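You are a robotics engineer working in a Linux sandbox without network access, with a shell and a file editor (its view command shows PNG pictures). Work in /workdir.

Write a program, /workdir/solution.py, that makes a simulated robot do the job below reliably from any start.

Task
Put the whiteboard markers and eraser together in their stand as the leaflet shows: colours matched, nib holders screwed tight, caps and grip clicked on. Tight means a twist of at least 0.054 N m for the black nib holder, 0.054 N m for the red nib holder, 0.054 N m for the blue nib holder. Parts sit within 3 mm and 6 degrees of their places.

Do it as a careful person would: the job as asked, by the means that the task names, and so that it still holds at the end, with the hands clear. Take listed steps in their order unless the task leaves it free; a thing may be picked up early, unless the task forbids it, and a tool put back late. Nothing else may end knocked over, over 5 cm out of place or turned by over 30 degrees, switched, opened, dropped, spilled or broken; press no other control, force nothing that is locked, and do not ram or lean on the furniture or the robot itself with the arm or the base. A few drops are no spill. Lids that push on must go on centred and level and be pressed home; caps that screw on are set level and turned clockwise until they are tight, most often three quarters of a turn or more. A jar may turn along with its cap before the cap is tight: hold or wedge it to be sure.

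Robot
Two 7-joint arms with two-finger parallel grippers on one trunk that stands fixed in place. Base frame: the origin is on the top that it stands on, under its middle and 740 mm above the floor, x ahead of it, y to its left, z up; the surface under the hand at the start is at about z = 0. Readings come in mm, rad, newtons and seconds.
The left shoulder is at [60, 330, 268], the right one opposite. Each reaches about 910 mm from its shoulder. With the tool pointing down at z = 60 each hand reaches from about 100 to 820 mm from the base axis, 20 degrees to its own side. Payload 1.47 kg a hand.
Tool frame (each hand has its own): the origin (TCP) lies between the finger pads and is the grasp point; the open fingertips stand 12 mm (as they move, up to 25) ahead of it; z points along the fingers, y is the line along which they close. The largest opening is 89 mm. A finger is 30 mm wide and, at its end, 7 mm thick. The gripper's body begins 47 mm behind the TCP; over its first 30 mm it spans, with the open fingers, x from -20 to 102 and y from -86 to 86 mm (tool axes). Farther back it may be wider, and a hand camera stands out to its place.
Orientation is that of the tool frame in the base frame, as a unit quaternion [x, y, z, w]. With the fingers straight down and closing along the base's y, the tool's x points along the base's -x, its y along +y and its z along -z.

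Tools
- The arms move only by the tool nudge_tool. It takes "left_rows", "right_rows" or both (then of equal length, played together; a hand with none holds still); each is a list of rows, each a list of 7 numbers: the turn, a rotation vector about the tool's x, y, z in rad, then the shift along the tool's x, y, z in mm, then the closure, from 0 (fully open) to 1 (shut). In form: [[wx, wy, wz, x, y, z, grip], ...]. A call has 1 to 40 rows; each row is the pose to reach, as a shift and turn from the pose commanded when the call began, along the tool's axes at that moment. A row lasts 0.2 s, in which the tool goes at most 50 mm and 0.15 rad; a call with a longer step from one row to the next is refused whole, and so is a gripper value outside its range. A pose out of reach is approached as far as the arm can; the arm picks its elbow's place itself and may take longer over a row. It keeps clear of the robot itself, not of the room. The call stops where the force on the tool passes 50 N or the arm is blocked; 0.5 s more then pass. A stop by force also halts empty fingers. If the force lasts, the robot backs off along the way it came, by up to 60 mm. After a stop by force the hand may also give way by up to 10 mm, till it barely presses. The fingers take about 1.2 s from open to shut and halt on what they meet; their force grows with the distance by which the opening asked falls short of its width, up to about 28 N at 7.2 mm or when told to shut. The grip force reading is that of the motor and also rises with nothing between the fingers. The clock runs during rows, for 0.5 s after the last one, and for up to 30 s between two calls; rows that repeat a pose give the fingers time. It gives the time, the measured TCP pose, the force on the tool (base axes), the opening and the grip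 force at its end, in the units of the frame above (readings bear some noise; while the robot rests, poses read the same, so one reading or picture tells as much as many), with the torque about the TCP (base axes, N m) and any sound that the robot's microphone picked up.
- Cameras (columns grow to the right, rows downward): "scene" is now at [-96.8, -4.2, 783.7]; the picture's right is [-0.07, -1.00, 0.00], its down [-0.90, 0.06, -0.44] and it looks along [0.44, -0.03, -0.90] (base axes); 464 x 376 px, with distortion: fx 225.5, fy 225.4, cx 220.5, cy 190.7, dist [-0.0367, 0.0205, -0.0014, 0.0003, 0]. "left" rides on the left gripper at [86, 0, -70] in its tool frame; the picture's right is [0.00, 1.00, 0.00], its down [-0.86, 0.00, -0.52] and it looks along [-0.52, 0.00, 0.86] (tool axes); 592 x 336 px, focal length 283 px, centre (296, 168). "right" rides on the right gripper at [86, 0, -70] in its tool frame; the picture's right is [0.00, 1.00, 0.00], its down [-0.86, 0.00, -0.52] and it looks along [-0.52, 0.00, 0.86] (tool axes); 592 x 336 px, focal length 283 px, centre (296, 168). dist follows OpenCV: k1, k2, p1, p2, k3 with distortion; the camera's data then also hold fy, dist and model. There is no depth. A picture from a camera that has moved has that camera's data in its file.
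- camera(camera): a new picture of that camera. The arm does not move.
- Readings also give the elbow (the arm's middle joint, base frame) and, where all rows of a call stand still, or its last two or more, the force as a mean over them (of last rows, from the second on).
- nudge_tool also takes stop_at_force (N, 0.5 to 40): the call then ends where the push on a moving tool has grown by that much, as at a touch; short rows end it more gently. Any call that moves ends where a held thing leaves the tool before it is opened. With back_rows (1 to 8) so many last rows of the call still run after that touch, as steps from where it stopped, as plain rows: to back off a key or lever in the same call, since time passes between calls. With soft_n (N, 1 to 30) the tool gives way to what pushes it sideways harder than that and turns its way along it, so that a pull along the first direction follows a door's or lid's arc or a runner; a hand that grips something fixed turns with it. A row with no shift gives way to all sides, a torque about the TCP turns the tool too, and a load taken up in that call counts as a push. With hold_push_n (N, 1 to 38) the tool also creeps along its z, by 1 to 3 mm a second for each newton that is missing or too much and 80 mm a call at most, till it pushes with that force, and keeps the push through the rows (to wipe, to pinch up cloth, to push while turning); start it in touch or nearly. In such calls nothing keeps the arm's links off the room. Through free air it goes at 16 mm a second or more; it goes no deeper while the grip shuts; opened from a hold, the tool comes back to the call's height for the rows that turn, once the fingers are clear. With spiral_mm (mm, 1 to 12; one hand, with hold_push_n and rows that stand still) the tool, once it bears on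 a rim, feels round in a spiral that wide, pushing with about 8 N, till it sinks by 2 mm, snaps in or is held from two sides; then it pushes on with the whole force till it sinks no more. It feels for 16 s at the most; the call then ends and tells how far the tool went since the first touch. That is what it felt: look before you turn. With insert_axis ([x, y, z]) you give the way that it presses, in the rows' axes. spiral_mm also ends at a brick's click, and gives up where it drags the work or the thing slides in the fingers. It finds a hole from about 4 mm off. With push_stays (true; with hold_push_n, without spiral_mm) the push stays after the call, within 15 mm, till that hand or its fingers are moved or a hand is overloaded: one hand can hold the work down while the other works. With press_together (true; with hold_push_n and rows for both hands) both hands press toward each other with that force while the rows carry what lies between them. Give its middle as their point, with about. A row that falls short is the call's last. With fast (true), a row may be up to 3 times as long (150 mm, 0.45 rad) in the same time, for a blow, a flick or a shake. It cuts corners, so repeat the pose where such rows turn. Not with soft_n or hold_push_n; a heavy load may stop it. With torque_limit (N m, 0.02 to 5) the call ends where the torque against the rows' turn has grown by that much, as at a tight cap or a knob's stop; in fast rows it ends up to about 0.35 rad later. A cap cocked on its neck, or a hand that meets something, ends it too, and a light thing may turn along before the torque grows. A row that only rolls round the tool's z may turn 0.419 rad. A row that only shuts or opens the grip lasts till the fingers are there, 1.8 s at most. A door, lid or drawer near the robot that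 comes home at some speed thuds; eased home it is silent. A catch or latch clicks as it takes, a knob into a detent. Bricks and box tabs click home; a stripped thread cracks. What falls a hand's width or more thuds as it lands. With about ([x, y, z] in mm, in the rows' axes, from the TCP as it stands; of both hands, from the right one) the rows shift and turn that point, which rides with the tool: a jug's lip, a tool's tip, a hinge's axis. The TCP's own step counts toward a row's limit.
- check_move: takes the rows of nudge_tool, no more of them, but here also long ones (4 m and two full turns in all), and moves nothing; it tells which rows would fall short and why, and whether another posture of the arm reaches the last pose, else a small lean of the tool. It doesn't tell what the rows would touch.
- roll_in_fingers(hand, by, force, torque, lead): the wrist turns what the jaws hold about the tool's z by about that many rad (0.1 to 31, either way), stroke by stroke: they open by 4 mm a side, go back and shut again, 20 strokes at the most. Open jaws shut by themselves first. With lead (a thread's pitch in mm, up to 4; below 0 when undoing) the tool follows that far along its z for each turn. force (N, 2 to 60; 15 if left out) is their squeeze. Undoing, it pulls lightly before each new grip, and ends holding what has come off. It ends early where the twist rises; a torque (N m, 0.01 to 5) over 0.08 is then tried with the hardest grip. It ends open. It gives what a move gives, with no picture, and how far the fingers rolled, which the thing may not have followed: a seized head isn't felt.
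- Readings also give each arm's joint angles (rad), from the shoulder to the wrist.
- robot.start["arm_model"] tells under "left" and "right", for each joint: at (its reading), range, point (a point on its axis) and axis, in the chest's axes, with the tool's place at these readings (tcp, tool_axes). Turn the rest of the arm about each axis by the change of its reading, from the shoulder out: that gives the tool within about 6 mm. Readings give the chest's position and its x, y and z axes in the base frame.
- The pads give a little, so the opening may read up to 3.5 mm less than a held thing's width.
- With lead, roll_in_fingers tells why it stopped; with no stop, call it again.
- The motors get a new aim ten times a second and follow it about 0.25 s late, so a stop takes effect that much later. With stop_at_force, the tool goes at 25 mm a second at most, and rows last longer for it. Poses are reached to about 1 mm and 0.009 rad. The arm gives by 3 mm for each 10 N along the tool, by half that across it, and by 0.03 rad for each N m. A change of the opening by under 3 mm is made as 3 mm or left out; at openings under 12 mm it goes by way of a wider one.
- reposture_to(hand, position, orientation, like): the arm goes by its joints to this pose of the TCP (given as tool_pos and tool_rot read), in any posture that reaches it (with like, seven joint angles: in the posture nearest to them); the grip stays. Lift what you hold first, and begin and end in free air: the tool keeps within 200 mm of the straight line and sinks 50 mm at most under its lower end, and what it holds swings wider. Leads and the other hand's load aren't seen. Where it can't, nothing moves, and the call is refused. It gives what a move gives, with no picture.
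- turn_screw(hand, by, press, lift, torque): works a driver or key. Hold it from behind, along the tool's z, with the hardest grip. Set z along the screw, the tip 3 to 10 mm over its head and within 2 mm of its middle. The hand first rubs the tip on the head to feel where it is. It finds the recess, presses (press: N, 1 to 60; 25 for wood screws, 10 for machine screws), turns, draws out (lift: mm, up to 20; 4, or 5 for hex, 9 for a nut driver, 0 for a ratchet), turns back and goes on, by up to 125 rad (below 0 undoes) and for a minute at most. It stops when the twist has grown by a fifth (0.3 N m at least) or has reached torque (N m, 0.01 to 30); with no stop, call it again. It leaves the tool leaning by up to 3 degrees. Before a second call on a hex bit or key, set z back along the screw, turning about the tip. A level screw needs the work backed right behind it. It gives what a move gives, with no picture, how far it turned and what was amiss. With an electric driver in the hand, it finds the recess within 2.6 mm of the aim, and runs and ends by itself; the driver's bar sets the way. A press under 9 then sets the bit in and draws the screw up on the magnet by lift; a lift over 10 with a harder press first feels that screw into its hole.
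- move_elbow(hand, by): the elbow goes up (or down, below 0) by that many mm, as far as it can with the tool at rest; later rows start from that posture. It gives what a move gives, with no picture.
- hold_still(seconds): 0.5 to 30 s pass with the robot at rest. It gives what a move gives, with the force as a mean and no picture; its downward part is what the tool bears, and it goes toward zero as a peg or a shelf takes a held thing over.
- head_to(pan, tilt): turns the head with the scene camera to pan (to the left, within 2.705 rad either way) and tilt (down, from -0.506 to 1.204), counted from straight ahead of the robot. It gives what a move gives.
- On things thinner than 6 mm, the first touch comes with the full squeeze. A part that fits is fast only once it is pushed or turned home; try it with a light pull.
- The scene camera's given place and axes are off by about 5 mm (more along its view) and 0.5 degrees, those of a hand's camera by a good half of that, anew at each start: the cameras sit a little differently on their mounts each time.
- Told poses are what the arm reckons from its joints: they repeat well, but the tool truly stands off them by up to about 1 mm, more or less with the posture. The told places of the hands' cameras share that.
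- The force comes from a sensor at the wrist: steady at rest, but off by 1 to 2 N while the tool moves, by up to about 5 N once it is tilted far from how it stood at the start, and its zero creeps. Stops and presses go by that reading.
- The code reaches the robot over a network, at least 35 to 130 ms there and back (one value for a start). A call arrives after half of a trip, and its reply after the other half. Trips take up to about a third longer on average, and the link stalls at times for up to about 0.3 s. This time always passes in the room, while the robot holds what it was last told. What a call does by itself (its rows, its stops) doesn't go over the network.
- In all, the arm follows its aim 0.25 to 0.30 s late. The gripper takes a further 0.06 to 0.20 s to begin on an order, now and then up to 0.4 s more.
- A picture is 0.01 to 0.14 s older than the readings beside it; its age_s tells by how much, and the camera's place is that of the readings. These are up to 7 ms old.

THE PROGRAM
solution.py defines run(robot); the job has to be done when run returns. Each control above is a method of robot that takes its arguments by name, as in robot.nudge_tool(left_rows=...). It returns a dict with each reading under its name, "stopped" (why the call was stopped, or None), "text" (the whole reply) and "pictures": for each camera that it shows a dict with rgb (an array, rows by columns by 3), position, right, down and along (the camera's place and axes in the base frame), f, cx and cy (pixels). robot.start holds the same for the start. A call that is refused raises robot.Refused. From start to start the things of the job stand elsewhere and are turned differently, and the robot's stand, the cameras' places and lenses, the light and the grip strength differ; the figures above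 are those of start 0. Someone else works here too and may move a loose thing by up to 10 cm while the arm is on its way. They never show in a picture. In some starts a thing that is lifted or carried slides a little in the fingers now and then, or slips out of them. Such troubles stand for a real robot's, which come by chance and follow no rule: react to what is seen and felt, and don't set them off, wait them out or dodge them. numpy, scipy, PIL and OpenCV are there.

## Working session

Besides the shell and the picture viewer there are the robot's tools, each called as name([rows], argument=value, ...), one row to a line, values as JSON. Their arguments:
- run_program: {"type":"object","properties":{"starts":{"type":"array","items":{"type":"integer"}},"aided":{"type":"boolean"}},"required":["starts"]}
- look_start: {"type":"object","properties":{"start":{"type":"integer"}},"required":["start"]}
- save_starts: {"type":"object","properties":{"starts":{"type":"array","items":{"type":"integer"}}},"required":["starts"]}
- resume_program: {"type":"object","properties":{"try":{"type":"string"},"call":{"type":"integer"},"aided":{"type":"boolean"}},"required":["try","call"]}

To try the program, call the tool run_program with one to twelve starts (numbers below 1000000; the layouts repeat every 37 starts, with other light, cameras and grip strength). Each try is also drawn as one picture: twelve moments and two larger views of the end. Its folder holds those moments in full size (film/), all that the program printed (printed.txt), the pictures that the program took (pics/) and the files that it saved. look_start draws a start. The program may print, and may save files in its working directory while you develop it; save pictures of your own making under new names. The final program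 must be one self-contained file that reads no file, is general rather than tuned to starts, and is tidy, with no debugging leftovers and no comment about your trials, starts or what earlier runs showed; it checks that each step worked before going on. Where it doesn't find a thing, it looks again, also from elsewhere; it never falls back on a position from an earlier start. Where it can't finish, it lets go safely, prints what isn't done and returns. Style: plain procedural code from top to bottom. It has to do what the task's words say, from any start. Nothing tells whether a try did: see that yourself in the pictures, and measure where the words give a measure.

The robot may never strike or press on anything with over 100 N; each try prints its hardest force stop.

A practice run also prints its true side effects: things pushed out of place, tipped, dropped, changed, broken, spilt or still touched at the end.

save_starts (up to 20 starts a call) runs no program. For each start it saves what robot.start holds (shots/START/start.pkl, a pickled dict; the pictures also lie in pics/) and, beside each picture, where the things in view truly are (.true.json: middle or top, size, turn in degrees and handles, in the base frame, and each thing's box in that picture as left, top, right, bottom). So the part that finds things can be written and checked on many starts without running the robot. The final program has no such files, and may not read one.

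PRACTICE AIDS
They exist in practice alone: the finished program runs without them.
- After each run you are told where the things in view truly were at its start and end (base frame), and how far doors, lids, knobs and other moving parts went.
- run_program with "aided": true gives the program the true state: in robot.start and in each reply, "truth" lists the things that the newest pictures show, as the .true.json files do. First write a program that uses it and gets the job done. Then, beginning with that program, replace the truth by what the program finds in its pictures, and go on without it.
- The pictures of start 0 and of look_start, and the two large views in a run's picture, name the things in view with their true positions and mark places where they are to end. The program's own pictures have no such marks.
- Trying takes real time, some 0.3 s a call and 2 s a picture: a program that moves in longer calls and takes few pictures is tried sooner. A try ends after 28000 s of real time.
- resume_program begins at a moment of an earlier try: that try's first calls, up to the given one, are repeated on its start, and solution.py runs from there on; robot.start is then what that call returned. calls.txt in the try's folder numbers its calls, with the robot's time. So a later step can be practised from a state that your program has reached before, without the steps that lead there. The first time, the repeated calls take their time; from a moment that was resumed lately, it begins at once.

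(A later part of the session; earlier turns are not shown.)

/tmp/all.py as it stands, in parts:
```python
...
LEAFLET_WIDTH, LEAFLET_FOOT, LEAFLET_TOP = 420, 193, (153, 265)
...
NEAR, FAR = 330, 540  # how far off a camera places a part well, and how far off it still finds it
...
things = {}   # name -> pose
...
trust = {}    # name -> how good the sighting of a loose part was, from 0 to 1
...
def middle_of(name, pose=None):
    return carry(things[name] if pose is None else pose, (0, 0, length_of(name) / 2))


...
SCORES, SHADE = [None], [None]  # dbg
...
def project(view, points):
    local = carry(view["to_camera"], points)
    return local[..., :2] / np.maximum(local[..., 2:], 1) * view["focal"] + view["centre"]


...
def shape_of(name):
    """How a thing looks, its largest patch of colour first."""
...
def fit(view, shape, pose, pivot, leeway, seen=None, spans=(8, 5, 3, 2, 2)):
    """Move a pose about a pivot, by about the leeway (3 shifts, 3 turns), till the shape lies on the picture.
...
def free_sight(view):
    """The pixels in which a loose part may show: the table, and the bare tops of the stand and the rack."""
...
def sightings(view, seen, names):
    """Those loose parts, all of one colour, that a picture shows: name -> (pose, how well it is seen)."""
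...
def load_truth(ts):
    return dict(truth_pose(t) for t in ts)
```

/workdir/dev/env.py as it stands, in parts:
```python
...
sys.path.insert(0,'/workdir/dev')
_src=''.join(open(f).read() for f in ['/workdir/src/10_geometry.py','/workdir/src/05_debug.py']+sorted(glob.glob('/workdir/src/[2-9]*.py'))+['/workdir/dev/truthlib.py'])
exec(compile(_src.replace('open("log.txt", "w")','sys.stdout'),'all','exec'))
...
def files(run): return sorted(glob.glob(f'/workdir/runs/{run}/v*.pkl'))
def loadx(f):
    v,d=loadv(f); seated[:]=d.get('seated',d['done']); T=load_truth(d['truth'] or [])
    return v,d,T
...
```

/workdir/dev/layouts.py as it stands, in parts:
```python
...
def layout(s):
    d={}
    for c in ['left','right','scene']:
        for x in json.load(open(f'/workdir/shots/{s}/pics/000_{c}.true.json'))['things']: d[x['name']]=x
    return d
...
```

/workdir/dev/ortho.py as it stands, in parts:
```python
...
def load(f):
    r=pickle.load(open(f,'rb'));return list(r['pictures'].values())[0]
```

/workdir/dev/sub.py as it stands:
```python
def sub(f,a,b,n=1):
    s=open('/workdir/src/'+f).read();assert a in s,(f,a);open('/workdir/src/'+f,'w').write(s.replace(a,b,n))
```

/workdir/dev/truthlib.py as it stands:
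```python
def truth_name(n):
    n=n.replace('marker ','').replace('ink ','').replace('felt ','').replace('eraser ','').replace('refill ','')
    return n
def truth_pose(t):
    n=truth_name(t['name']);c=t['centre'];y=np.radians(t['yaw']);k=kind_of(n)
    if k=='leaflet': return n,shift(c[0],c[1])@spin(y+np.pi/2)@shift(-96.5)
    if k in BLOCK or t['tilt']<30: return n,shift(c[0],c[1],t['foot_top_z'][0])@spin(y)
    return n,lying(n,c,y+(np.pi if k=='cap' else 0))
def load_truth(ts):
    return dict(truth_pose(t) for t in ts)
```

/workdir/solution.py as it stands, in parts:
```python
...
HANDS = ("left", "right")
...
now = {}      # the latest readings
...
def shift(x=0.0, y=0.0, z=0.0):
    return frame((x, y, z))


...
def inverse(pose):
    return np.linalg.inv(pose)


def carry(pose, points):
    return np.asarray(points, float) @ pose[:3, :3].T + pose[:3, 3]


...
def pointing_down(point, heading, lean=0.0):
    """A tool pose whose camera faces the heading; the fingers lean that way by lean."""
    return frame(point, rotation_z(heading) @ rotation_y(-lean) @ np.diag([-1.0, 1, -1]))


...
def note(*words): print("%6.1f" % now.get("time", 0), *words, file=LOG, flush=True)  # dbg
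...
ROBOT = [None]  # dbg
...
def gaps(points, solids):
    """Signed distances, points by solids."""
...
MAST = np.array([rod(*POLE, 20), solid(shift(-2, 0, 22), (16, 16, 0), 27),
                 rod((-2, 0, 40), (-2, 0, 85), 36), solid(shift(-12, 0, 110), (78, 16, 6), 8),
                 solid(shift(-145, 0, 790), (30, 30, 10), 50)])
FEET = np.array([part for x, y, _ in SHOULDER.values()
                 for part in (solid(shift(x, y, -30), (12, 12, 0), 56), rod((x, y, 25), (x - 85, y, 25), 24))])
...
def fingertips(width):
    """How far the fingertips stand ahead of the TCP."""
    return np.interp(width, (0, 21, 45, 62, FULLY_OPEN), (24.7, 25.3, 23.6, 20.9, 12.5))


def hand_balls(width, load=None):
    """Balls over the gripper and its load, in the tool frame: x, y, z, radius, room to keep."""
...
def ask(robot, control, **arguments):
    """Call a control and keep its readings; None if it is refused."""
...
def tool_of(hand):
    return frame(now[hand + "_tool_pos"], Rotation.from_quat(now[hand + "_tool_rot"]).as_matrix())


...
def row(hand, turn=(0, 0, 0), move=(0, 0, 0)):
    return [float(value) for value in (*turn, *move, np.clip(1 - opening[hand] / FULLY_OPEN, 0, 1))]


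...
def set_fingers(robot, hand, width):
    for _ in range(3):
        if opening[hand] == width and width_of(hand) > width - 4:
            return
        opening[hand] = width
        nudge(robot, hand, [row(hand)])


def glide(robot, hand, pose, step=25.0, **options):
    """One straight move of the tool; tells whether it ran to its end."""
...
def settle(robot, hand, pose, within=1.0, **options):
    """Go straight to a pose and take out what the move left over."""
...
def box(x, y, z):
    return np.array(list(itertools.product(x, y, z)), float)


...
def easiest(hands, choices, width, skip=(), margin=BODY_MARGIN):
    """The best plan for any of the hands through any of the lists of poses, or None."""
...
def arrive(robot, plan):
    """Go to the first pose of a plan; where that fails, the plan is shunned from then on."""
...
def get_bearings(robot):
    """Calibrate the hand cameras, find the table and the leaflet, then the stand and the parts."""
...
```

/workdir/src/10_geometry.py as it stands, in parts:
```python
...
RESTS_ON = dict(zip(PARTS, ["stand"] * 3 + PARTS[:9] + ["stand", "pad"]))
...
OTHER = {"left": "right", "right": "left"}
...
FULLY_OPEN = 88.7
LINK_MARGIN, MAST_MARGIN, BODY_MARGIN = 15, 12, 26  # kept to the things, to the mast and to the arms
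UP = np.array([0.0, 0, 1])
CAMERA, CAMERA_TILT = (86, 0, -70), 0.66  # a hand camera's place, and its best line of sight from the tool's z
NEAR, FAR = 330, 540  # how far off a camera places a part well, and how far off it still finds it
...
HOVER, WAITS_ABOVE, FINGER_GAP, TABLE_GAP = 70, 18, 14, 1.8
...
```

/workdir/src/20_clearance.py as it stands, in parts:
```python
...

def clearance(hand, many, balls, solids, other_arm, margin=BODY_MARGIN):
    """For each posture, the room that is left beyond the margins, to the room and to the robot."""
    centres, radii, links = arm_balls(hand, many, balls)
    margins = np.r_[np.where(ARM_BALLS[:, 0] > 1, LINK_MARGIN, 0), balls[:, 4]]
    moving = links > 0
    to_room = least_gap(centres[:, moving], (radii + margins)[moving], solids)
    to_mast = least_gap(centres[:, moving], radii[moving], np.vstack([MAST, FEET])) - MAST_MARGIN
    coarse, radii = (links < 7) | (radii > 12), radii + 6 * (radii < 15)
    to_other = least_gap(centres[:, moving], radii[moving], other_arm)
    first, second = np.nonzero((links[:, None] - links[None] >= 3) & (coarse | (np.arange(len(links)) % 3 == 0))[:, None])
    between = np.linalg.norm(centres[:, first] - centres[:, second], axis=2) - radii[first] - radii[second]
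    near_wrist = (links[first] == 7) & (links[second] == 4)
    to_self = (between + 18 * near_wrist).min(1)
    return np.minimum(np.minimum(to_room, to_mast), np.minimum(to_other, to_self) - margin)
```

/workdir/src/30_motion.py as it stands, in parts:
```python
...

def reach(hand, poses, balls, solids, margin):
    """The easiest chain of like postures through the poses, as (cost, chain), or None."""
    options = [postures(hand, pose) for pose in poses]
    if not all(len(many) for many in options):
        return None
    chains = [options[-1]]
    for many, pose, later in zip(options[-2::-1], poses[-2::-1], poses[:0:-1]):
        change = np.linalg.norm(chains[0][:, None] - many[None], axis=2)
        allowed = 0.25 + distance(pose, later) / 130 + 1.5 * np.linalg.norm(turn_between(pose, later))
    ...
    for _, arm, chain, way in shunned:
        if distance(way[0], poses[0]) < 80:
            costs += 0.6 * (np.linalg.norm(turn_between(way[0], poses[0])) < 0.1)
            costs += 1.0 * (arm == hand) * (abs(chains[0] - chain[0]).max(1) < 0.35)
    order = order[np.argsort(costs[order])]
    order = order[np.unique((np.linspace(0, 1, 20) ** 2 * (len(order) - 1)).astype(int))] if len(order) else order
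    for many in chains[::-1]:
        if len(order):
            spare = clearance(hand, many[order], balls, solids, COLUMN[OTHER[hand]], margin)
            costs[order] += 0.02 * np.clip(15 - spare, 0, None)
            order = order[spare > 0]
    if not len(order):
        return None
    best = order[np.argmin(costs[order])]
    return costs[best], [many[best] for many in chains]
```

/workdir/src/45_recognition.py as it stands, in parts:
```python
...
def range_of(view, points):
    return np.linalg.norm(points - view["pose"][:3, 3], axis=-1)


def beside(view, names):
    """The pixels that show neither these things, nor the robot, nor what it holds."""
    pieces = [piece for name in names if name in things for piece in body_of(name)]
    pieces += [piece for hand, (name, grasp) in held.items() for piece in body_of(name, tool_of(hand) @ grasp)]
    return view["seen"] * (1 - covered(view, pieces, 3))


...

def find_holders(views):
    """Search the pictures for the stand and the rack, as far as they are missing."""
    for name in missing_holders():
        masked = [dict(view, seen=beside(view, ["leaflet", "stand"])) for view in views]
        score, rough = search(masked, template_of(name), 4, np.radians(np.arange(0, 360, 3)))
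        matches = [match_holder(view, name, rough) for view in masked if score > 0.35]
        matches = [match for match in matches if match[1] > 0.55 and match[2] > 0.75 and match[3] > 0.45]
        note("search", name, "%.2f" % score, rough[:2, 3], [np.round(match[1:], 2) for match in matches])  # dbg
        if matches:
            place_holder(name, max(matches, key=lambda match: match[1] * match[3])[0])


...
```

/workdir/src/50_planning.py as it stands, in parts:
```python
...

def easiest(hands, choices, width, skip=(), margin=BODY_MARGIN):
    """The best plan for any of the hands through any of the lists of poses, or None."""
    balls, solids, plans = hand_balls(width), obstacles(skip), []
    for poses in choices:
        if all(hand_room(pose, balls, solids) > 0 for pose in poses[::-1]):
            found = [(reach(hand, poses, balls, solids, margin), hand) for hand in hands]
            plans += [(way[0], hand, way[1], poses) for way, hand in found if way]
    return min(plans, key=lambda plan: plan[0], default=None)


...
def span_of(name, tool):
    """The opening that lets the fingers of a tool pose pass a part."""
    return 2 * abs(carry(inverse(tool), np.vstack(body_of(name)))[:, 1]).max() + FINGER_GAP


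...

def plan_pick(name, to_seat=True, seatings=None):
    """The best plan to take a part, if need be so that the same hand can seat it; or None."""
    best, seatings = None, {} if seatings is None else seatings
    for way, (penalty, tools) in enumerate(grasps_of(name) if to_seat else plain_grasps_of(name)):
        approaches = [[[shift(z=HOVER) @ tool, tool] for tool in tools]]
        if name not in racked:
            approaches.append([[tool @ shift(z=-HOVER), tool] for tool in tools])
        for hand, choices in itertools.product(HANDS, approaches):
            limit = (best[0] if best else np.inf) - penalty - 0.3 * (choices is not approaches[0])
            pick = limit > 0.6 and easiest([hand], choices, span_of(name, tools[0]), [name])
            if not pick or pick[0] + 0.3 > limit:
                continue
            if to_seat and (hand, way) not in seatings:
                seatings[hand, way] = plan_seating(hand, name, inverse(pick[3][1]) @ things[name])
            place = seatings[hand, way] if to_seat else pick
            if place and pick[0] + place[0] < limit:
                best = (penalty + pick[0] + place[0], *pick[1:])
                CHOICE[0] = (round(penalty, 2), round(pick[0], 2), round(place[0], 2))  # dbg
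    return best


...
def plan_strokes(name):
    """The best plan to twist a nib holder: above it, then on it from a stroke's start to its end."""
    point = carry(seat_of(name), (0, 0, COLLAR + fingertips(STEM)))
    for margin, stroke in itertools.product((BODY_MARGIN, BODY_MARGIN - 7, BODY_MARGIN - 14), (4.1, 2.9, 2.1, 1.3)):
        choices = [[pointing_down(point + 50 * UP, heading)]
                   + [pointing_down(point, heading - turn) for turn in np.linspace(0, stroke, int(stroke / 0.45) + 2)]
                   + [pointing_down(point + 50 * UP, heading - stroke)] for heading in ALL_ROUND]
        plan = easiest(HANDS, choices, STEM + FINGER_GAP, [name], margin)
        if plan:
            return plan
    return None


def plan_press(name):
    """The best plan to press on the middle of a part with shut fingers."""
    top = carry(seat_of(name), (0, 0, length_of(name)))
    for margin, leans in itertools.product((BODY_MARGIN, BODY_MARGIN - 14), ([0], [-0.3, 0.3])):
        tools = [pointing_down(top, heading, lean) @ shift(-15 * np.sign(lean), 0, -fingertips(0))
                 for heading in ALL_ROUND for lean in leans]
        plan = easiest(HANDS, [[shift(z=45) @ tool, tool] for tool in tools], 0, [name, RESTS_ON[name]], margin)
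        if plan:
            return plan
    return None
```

View /workdir/view/a.png

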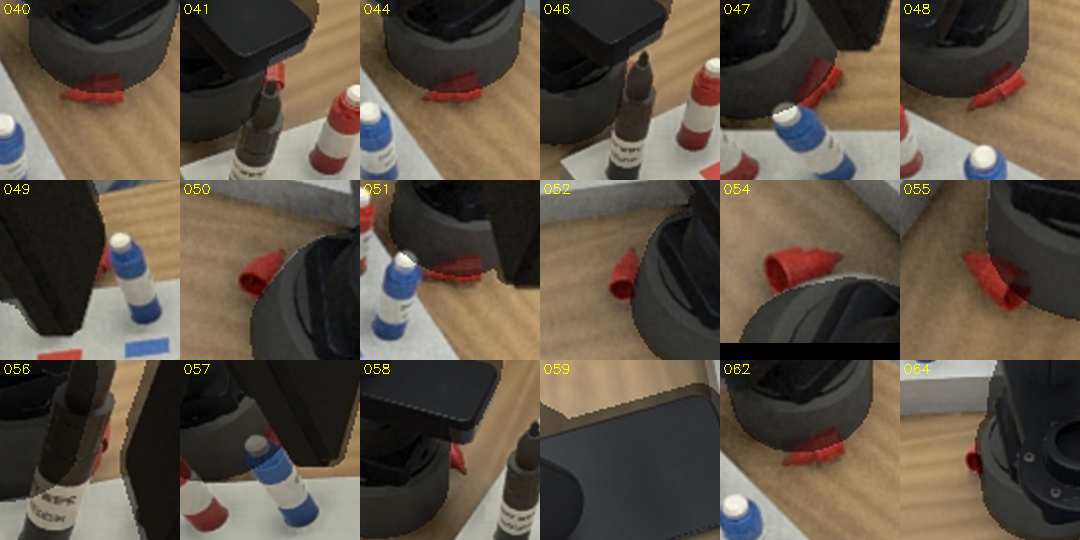

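```bash
cd /workdir; awk '$1>628' runs/030_start48/log.txt | grep "red nib" | grep -v find | cut -c1-110 | head -20; cat > dev/t_b.py <<'E'
exec(open('/workdir/dev/env.py').read())
for i in (50,52,54,55,79,95,114,117):
    v,d,T=loadx(files('030_start48')[i-1]); trust.clear()
    seen=free_sight(v); SCORES[0]=None
    r=sightings(v,seen,['red nib holder','red cap'])
    colour=v['maps']['red']*seen
    count,labels,boxes,centres=cv2.connectedComponentsWithStats((colour>0.35).astype(np.uint8))
    u=project(v,np.array([39,41,10.]));k=np.argmin(np.linalg.norm(centres[1:]-u,axis=1))+1
    blob=np.pad(labels==k,3).astype(np.uint8);rim=cv2.dilate(blob,np.ones((3,3),np.uint8),iterations=2)-blob
    print(i,boxes[k,4],'whole %.2f'%np.pad(seen,3)[rim>0].mean(),{n:middle_of(n,p[0]) for n,p in r.items()},SCORES[0], T.get('red nib holder',np.eye(4))[:3,2:].T)
E
python dev/t_b.py
```

```text
 687.0    shown red nib holder 0.00
 703.3    shown red nib holder 0.00
 724.7    shown red nib holder 0.00
 765.0    shown red nib holder 0.00
 814.8    shown red nib holder 0.00
 814.8    noted red nib holder ['[ 2.8 -0.2  0.1]'] r 347 
 814.8 plan red nib holder None (0.0, np.float64(0.5), np.float64(0.71))
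1202.4 ===== red nib holder
1341.6    noted red nib holder ['[-8.6  9.8  0.1]'] r 415 
1341.6 plan red nib holder None (0.0, np.float64(0.4), np.float64(0.74))
1539.6    noted red nib holder ['[-5.3  6.5 13. ]'] r 371 
1539.6 plan red nib holder None (0.0, np.float64(0.4), np.float64(0.74))
1581.8    noted red nib holder ['[ 1.8 -0.1  0.1]'] r 405 
1581.8 plan red nib holder None (0.0, np.float64(0.4), np.float64(0.74))
1584.6    noted red nib holder ['[ 1.  -0.8  0.1]'] r 289 
1584.6 plan red nib holder None (0.0, np.float64(0.4), np.float64(0.74))
1859.8    noted red nib holder ['[-7.5  8.1  0.1]'] r 336 
2099.7 FINAL ('red nib holder 85.6/-73.2 red cap 338.0/-94.5', 11)
50 334 whole 0.73 {} {'red nib holder': (np.float64(0.58), array([0.58, 0.58]), np.float64(0.48359582828688286))} [[ 0.23  0.94 -0.26]
 [33.86 20.38 14.79]]
52 262 whole 0.70 {} {'red nib holder': (np.float64(0.58), array([0.58, 0.58]), np.float64(0.4713391055285867))} [[ 0.23  0.94 -0.26]
 [33.86 20.38 14.79]]
54 607 whole 0.88 {'red nib holder': array([41.83, 40.8 ,  9.1 ])} {'red nib holder': (np.float64(0.8658186918081239), array([0.87, 0.67]), np.float64(0.9056013312834835))} [[ 0.23  0.94 -0.26]
 [33.86 20.38 14.79]]
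55 436 whole 0.65 {} {'red nib holder': (np.float64(0.58), array([0.58, 0.58]), np.float64(0.3917910158634186))} [[ 0.23  0.94 -0.26]
 [33.86 20.38 14.79]]
79 29 whole 0.55 {} {'red nib holder': (np.float64(0.58), array([0.58, 0.58]), np.float64(0.45556075953801906))} [[ 0.23  0.94 -0.26]
 [33.86 20.38 14.79]]
95 502 whole 0.65 {} {'red nib holder': (np.float64(0.58), array([0.58, 0.58]), np.float64(0.3716215491294861))} [[ 0.23  0.94 -0.26]
 [33.86 20.38 14.79]]
114 491 whole 0.67 {} {'red nib holder': (np.float64(0.58), array([0.58, 0.58]), np.float64(0.44776126742362976))} [[ 0.23  0.94 -0.26]
 [33.86 20.38 14.79]]
117 510 whole 0.75 {'red nib holder': array([39.99, 40.22,  9.1 ])} {'red nib holder': (np.float64(0.8815792549300838), array([0.88, 0.58]), np.float64(0.6144067645072937))} [[ 0.23  0.94 -0.26]
 [33.86 20.38 14.79]]
```

```bash
cd /workdir; cat dev/build.sh; ls dev; python - <<'E'
import sys
sys.path.insert(0,'/workdir/dev')
from layouts import layout
import numpy as np
for s in range(37):
    L=layout(s); d=min(np.hypot(*t['centre'][:2]) for t in L.values()); st=[t for t in L.values() if 'stand' in t['name']][0]
    print(s,'%.0f'%d,np.round(st['centre'][:2]).astype(int),end=' | ')
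E
```

```text
#!/bin/bash
# build.sh        -> solution.py with logging ;  build.sh final -> stripped
cd /workdir/src
if [ "$1" = final ]; then cat 10_* [2-9]*.py | grep -v '# dbg$' > ../solution.py
else cat 10_* 05_* [2-9]*.py ../dev/truthlib.py > ../solution.py; fi
cd ..; python3 -m py_compile solution.py && rm -rf __pycache__; wc -l solution.py
45_oracle.py
build.sh
env.py
exp0.py
exp_nib.py
exp_probe.py
flip.py
kin0.py
layouts.py
lg.sh
lib0.py
measure_hold_old.py
ortho.py
ov.py
ov2.py
rooms.pkl
sheet.py
sub.py
sum.sh
t_a.py
t_b.py
t_ba.py
t_cal.py
t_col.py
t_crop.py
t_hold.py
t_holds.py
t_lc.py
t_leaf.py
t_loose.py
t_maps.py
t_plan.py
t_rack.py
t_ref.py
t_replay.py
t_screw.py
t_shade.py
t_sheet.py
t_short.py
t_stand.py
t_stand2.py
t_truth.py
t_v.py
t_why.py
tab.py
truthlib.py
0 164 [263 111] | 1 88 [ 186 -234] | 2 274 [262  80] | 3 107 [247 171] | 4 131 [253  36] | 5 167 [166  21] | 6 114 [248 180] | 7 160 [318 179] | 8 85 [ 458 -174] | 9 154 [278  74] | 10 175 [269 -17] | 11 157 [137  77] | 12 185 [260 248] | 13 147 [ 329 -253] | 14 133 [275  50] | 15 126 [270  80] | 16 194 [192 -29] | 17 108 [271 -41] | 18 186 [287  88] | 19 174 [ 264 -157] | 20 180 [306  43] | 21 210 [273 163] | 22 148 [227  92] | 23 260 [ 282 -115] | 24 197 [174 -92] | 25 160 [275 250] | 26 149 [407 -31] | 27 180 [275  50] | 28 181 [279 -55] | 29 216 [367 284] | 30 90 [ 83 155] | 31 282 [275  62] | 32 110 [275 -50] | 33 258 [218 138] | 34 183 [ 200 -194] | 35 117 [252 -91] | 36 142 [225 100] | 
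```

```bash
cd /workdir; cat > dev/exp_guard.py <<'E'

def run(robot):
    ROBOT[0] = robot
    get_bearings(robot)
    for centre, R, tag, azs in (((-2, 0), 45, "mast", (1.57, -1.57, 0.6, -0.6)), ((60, 330), 65, "lfoot", (-1.2, 0.0)), ((60, -330), 65, "rfoot", (1.2, 0.0))):
      for az in azs:
        for lean, sign in ((0.7, 1), (1.0, -1)):
            out = np.array([np.cos(az), np.sin(az), 0])
            def pose(r):
                p = np.array([*centre, 0]) + r * out
                head = az + np.pi if sign > 0 else az
                t = pointing_down(p, head, sign * lean) @ shift(z=-fingertips(0))
                return shift(z=22 - carry(t, box((-15, 15), [0], [fingertips(0)]))[:, 2].min()) @ t
            plan = easiest(HANDS, [[shift(z=40) @ pose(R + 60), pose(R + 60)]], 0, margin=12)
            if not plan:
                note(tag, az, lean, "no plan"); continue
            hand = plan[1]
            set_fingers(robot, hand, 0)
            if not arrive(robot, plan):
                continue
            settle(robot, hand, pose(R + 60), stop_at_force=4)
            here = tool_of(hand); goal = pose(R + 4)
            mv = carry(inverse(here), goal[:3, 3])
            r = ask(robot, "check_move", **{hand + "_rows": [row(hand, move=mv * k / 28) for k in range(1, 29)]})
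            note("   check", r and r["text"][:300].replace("\n", " "))
            glide(robot, hand, goal, 2.5, stop_at_force=4)
            t = tool_of(hand); b = hand_balls(0); P = carry(t, b[:, :3])
            g = gaps(P, np.vstack([MAST, FEET])) - b[:, 3:4]
            corners = carry(t, box((-15, 15), [0], [fingertips(0)]))
            note(tag, az, sign * lean, hand, "short", (t - goal)[:3, 3], "gaps", g.min(0)[:9], "ball", g.min(1).argmin(), "corner r-R", np.linalg.norm(corners[:, :2] - centre, axis=1) - R, corners[:, 2], now["stopped"])
            glide(robot, hand, pose(R + 60)); glide(robot, hand, plan[3][0])
E
dev/build.sh; cat dev/exp_guard.py >> solution.py
```

```text
1966 solution.py
```

run_program(starts=[31], aided=true)

```text
start 31: the program ran to its end; ended at 206 s after 115 calls; force stops 0; side effects: none; picture: runs/031_start31/film.png
truly, at the start (base frame, mm): marker stand middle [275.0, 62.0, 18.0], turned 2.0 degrees; black marker barrel middle [320.0, 212.0, 48.0], turned -52.0 degrees; black ink cartridge middle [398.0, 204.0, 49.0], turned -52.0 degrees; red marker barrel middle [354.0, 169.0, 48.0], turned -52.0 degrees; red ink cartridge middle [331.0, 290.0, 49.0], turned -52.0 degrees; blue marker barrel middle [287.0, 256.0, 48.0], turned -52.0 degrees; blue ink cartridge middle [365.0, 247.0, 49.0], turned -52.0 degrees; felt pad middle [473.0, -41.0, 9.0], turned -94.0 degrees; black marker cap middle [237.0, -332.0, 11.0], turned 128.0 degrees; red nib holder middle [274.0, -135.0, 9.0], turned -134.0 degrees; red marker cap middle [495.0, -356.0, 11.0], turned -101.0 degrees; blue nib holder middle [398.0, -251.0, 9.0], turned 8.0 degrees; blue marker cap middle [340.0, -98.0, 11.0], turned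 53.0 degrees; eraser grip middle [349.0, -472.0, 10.0], turned -78.0 degrees; refill rack middle [343.0, 230.0, 15.0], turned -52.0 degrees; leaflet middle [628.0, 28.0, 133.0], turned -95.0 degrees
truly, at the end (base frame, mm): marker stand middle [275.0, 62.0, 18.0], turned 2.0 degrees; black marker barrel middle [320.0, 212.0, 48.0], turned -52.0 degrees; black ink cartridge middle [398.0, 204.0, 49.0], turned -52.0 degrees; red marker barrel middle [354.0, 169.0, 48.0], turned -52.0 degrees; red ink cartridge middle [331.0, 290.0, 49.0], turned -52.0 degrees; blue marker barrel middle [287.0, 256.0, 48.0], turned -52.0 degrees; blue ink cartridge middle [365.0, 247.0, 49.0], turned -52.0 degrees; felt pad middle [473.0, -41.0, 9.0], turned -94.0 degrees; black nib holder middle [138.0, -434.0, 9.0], turned -29.0 degrees; black marker cap middle [237.0, -332.0, 11.0], turned 128.0 degrees; red nib holder middle [274.0, -135.0, 9.0], turned -134.0 degrees; red marker cap middle [495.0, -356.0, 11.0], turned -101.0 degrees; blue nib holder middle [398.0, -251.0, 9.0], turned 8.0 degrees; blue marker cap middle [340.0, -98.0, 11.0], turned 53.0 degrees; eraser grip middle [349.0, -472.0, 10.0], turned -78.0 degrees
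```

```bash
cd /workdir; grep -v "picture\|noted\|follow\|find\|search\|shade" runs/031_start31/log.txt | cut -c1-260
```

```text
   0.0 calibrate left 0.97 [-1.28 -0.62  1.02]
   0.0 calibrate right 0.95 [ 2.6  -1.95 -3.36]
   0.0 leaflet 0.81
  48.2 mast 1.57 0.7 no plan
  48.2 mast 1.57 1.0 no plan
  48.2 mast -1.57 0.7 no plan
  48.2 mast -1.57 1.0 no plan
  59.6    check right hand would fall short: row 21, 22, 23, 24, 25, 26, 27, 28 (row 21: the arm would meet the robot's body; short by 4.0 mm and 0.0 rad; no clear posture reaches the last pose from here)
  63.8 mast 0.6 0.7 right short [14.73 10.75 -0.05] gaps [ 73.66  12.69  21.26  25.33 585.39 162.01 196.65 293.29 325.94] ball 24 corner r-R [10.77 33.75] [41.22 21.94] None
  73.2    check right hand would fall short: row 23, 24, 25, 26, 27, 28 (row 23: the arm would meet the robot's body; short by 4.0 mm and 0.0 rad; no clear posture reaches the last pose from here)
  77.7 mast 0.6 -1.0 right short [11.6   7.6  -0.17] gaps [ 71.93  13.97  20.14  37.68 571.78 161.34 182.54 294.68 329.45] ball 11 corner r-R [25.85  9.76] [21.89 47.21] None
 104.3    check left hand would fall short: row 21, 22, 23, 24, 25, 26, 27, 28 (row 21: the arm would meet the robot's body; short by 4.0 mm and 0.0 rad; no clear posture reaches the last pose from here)
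 108.5 mast -0.6 0.7 left short [ 15.23 -10.35  -0.15] gaps [ 73.84  12.82  21.43  25.82 586.05 292.95 325.68 161.98 196.8 ] ball 8 corner r-R [10.91 33.79] [41.26 21.86] None
 117.9    check left hand would fall short: row 23, 24, 25, 26, 27, 28 (row 23: the arm would meet the robot's body; short by 4.0 mm and 0.0 rad; no clear posture reaches the last pose from here)
 122.5 mast -0.6 -1.0 left short [11.9  -8.3   0.33] gaps [ 72.1   14.73  20.83  37.69 571.1  295.2  329.84 161.74 182.79] ball 27 corner r-R [26.62 10.41] [22.33 47.58] None
 124.8 lfoot -1.2 0.7 no plan
 131.7    check left hand would fall short: row 24, 25, 26, 27, 28 (row 24: the arm would meet the robot's body; short by 4.0 mm and 0.0 rad; no clear posture reaches the last pose from here)
 136.5 lfoot -1.2 -1.0 left short [  3.67 -11.02  -0.27] gaps [127.89 118.86 112.34  89.73 604.14  33.91  52.66 385.73 420.64] ball 8 corner r-R [23.73  7.5 ] [21.72 46.95] None
 138.5 lfoot 0.0 0.7 no plan
 138.5 lfoot 0.0 1.0 no plan
 156.6    check right hand would fall short: row 22, 23, 24, 25, 26, 27, 28 (row 22: the arm would meet the robot's body; short by 3.0 mm and 0.0 rad; no clear posture reaches the last pose from here)
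 160.9 rfoot 1.2 0.7 right short [ 6.13 14.66 -0.25] gaps [141.47 121.64 130.8  109.63 606.54 376.26 415.17  35.63  52.66] ball 8 corner r-R [ 8.47 31.55] [40.89 21.72] None
 171.8    check right hand would fall short: row 24, 25, 26, 27, 28 (row 24: the arm would meet the robot's body; short by 4.0 mm and 0.0 rad; no clear posture reaches the last pose from here)
 176.5 rfoot 1.2 -1.0 right short [ 4.37 11.02  0.03] gaps [127.98 118.96 112.44  89.68 604.16 385.51 420.48  34.25  53.  ] ball 24 corner r-R [23.9   7.75] [22.06 47.33] None
 186.5    check right hand would fall short: row 17, 18, 19, 20, 21, 22, 23, 24, 25, 26, 27, 28 (row 17: the arm would meet the robot's body; short by 4.0 mm and 0.0 rad; no clear posture reaches the last pose from here)
 190.1 rfoot 0.0 0.7 right short [27.39  0.4  -0.25] gaps [318.4  291.01 299.38 280.3  690.82 557.64 596.67  46.17  63.91] ball 24 corner r-R [19.94 42.92] [41.01 21.74] None
 200.3    check right hand would fall short: row 18, 19, 20, 21, 22, 23, 24, 25, 26, 27, 28 (row 18: the arm would meet the robot's body; short by 4.0 mm and 0.0 rad; no clear posture reaches the last pose from here)
 204.0 rfoot 0.0 -1.0 right short [23.82 -0.2  -0.37] gaps [325.26 294.65 304.83 285.76 675.79 558.23 598.37  46.76  64.48] ball 8 corner r-R [36.   19.71] [21.6  46.79] None
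```

```bash
cd /workdir; cp -r src /tmp/src_030
python - <<'E'
exec(open('/workdir/dev/sub.py').read())
# caution factor
sub('10_geometry.py','LINK_MARGIN, MAST_MARGIN, BODY_MARGIN = 15, 12, 26  # kept to the things, to the mast and to the arms\n',
 'LINK_MARGIN, MAST_MARGIN, BODY_MARGIN = 15, 12, 26  # kept to the things, to the mast and to the arms\nCAUTIONS = (1.0, 0.73, 0.45)  # the shares of these margins that are tried in turn where room is short\n')
sub('20_clearance.py','def clearance(hand, many, balls, solids, other_arm, margin=BODY_MARGIN):','def clearance(hand, many, balls, solids, other_arm, caution=1.0):')
sub('20_clearance.py','ARM_BALLS[:, 0] > 1, LINK_MARGIN, 0)','ARM_BALLS[:, 0] > 1, caution * LINK_MARGIN, 0)')
sub('20_clearance.py','np.vstack([MAST, FEET])) - MAST_MARGIN','np.vstack([MAST, FEET])) - caution * MAST_MARGIN')
sub('20_clearance.py','np.minimum(to_other, to_self) - margin)','np.minimum(to_other, to_self) - caution * BODY_MARGIN)')
sub('30_motion.py','def reach(hand, poses, balls, solids, margin):','def reach(hand, poses, balls, solids, caution):')
sub('30_motion.py','COLUMN[OTHER[hand]], margin)','COLUMN[OTHER[hand]], caution)')
sub('50_planning.py','skip=(), margin=BODY_MARGIN):','skip=(), caution=1.0):')
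sub('50_planning.py','reach(hand, poses, balls, solids, margin)','reach(hand, poses, balls, solids, caution)')
sub('50_planning.py','for margin, stroke in itertools.product((BODY_MARGIN, BODY_MARGIN - 7, BODY_MARGIN - 14), (4.1, 2.9, 2.1, 1.3)):','for caution, stroke in itertools.product(CAUTIONS, (4.1, 2.9, 2.1, 1.3)):')
sub('50_planning.py','STEM + FINGER_GAP, [name], margin)','STEM + FINGER_GAP, [name], caution)')
sub('50_planning.py','for margin, leans in itertools.product((BODY_MARGIN, BODY_MARGIN - 14), ([0], [-0.3, 0.3])):','for caution, leans in itertools.product(CAUTIONS, ([0], [-0.3, 0.3])):')
sub('50_planning.py','[name, RESTS_ON[name]], margin)','[name, RESTS_ON[name]], caution)')
sub('50_planning.py','def plan_pick(name, to_seat=True, seatings=None):','def plan_pick(name, to_seat=True, seatings=None, caution=1.0):')
sub('50_planning.py','span_of(name, tools[0]), [name])\n','span_of(name, tools[0]), [name], caution)\n')
E
grep -n "margin" src/*.py; cat dev/t_leaf.py | head -30; grep -n leaflet dev/truthlib.py dev/layouts.py
```

```text
src/10_geometry.py:71:CAUTIONS = (1.0, 0.73, 0.45)  # the shares of these margins that are tried in turn where room is short
src/20_clearance.py:117:    """For each posture, the room that is left beyond the margins, to the room and to the robot."""
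src/20_clearance.py:119:    margins = np.r_[np.where(ARM_BALLS[:, 0] > 1, caution * LINK_MARGIN, 0), balls[:, 4]]
src/20_clearance.py:121:    to_room = least_gap(centres[:, moving], (radii + margins)[moving], solids)
exec(open('/workdir/dev/env.py').read())
note=lambda *a:print(*a,end=' ')
ims=[];L={}
for s in range(37):
    st=start(s);t=time.time();v=prepare('scene',st['pictures']['scene']);find_table([v]);find_leaflet([v])
    T=load_truth(layout(s).values());p=things.get('leaflet');L[s]=(p,dict(room))
    print(s,room['table'][0][:2,3],room['table'][1]*2,'%.0f'%np.degrees(yaw(room['table'][0])),'%.1fs'%(time.time()-t),*(['err',(inverse(T['leaflet'])@p)[:2,3],'%.1f'%np.degrees(yaw(inverse(T['leaflet'])@p))] if 'leaflet' in T and p is not None else []))
    if s in(0,1,4,12,13,25,29,30,33): ims.append(show(v,[(shape_of('leaflet'),p,(0,0,255))]+([(shape_of('leaflet'),T['leaflet'],(0,255,0))] if 'leaflet' in T else []),1.3))
sheet(ims,3);pickle.dump(L,open('/workdir/dev/rooms.pkl','wb'))
dev/truthlib.py:6:    if k=='leaflet': return n,shift(c[0],c[1])@spin(y+np.pi/2)@shift(-96.5)
dev/layouts.py:20:            if x['tilt']>45 and 'leaflet' not in n: sx=x['size'][2]
dev/layouts.py:28:        print(s,len(d),st['left_tool_pos'],st['right_tool_pos'],st['pictures']['scene']['position'],st['pictures']['scene']['f'],st['pictures']['left']['f'],st['pictures']['right']['f'],st['head pan, tilt'], d.get('leaflet',{}).get('centre'),d.get('leaflet',{}).get('size'),d.get('leaflet',{}).get('yaw'))
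```

```bash
cd /workdir; cat > dev/t_leaf2.py <<'E'
exec(open('/workdir/dev/env.py').read())
def corners(p): return carry(p,[(0,-210,0),(0,210,0)])[:,:2]
for run in sys.argv[1:]:
    F=files(run); TL=None
    for f in F:
        d=pickle.load(open(f,'rb')); T=load_truth(d['truth'] or [])
        if 'leaflet' in T: TL=T['leaflet'];break
    cur=None;out=[]
    for f in F[:60]:
        v,d,T=loadx(f)
        if 'leaflet' not in things: continue
        if cur is None: cur=things['leaflet']; ref=TL if TL is not None else cur; out.append('truth' if TL is not None else 'self'); out.append(str((corners(cur)-corners(ref)).ravel().round().astype(int)))
        things['leaflet']=cur
        if v['camera']=='scene': continue
        follow_leaflet(v)
        if things['leaflet'] is not cur:
            cur=things['leaflet']; out.append(f[-6:-4]+str((corners(cur)-corners(ref)).ravel().round().astype(int)))
    print(run,' '.join(out[:12]).replace('  ',' '),'...',out[-1],len(out)-2)
E
python - <<'E'
exec(open('/workdir/dev/sub.py').read())
sub('45_recognition.py','''def find_holders(views):''','''def follow_leaflet(view):
    """Bring the leaflet's place up to date where a picture shows a good part of its edge from near by."""
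    believed = things["leaflet"]
    foot = carry(believed, box([0], np.linspace(-1, 1, 5) * LEAFLET_WIDTH / 2, [0]))
    if range_of(view, foot).min() < NEAR:
        seen = beside(view, [name for name in things if name != "leaflet"])
        pose, support, sight = fit(view, shape_of("leaflet"), believed, believed, (6, 6, 0, 0, 0, 0.02), seen, (12, 8, 5, 3, 2))
        if support > 0.6 and sight > 0.12:
            things["leaflet"] = pose


def find_holders(views):''')
sub('45_recognition.py','''    find_holders(views)
    if racked and''','''    find_holders(views)
    if "leaflet" in things:
        follow_leaflet(views[-1])
    if racked and''')
E
python dev/t_leaf2.py 030_start38 030_start41 030_start43 030_start44 030_start46 030_start47 030_start48 030_start49 029_start1 029_start35 029_start5 029_start23 029_start24 029_start33 028_start30 028_start34
```

```text
030_start38 truth [8 3 6 3] 18[ 3 0 -1 0] ... 18[ 3  0 -1  0] 1
030_start41 truth [-7 3 -1 2] ... [-7  3 -1  2] 0
030_start43 truth [2 0 1 0] 27[ 0 -2 4 -3] 29[ 2 -5 6 -6] ... 29[ 2 -5  6 -6] 2
030_start44 truth [ 1 10 -4 10] 16[-3 0 0 1] 28[1 5 2 5] 29[-3 1 1 2] ... 29[-3  1  1  2] 3
030_start46 truth [-13 -3 -13 -3] 49[ -6 -6 -11 -5] ... 49[ -6  -6 -11  -5] 1
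030_start47 truth [ -9  8 -10  8] ... [ -9   8 -10   8] 0
030_start48 truth [-7 -9 -4 -8] 34[9 2 1 0] ... 34[9 2 1 0] 1
030_start49 truth [ 0 -5 -2 -5] ... [ 0 -5 -2 -5] 0
029_start1 truth [ -2 -10 -1 -10] 23[ -2 -10 -2 -10] ... 23[ -2 -10  -2 -10] 1
029_start35 truth [ 4 -2 5 -2] ... [ 4 -2  5 -2] 0
029_start5 truth [ 2 -1 0 0] 24[-3 -1 -6 -1] 31[ 3 -1 2 -1] ... 31[ 3 -1  2 -1] 2
029_start23 truth [ 0 2 -5 2] ... [ 0  2 -5  2] 0
029_start24 truth [ 9 -7 7 -6] 48[-3 -2 -5 -2] 51[-5 -2 -5 -2] 54[-1 -1 -3 -1] ... 54[-1 -1 -3 -1] 3
029_start33 truth [15 5 12 5] 31[4 5 1 5] 46[10 8 6 7] ... 46[10  8  6  7] 2
028_start30 truth [ 8 -4 4 -4] 12[9 1 4 1] 28[3 3 2 3] 50[-1 0 0 0] ... 50[-1  0  0  0] 3
028_start34 truth [1 1 2 1] ... [1 1 2 1] 0
```

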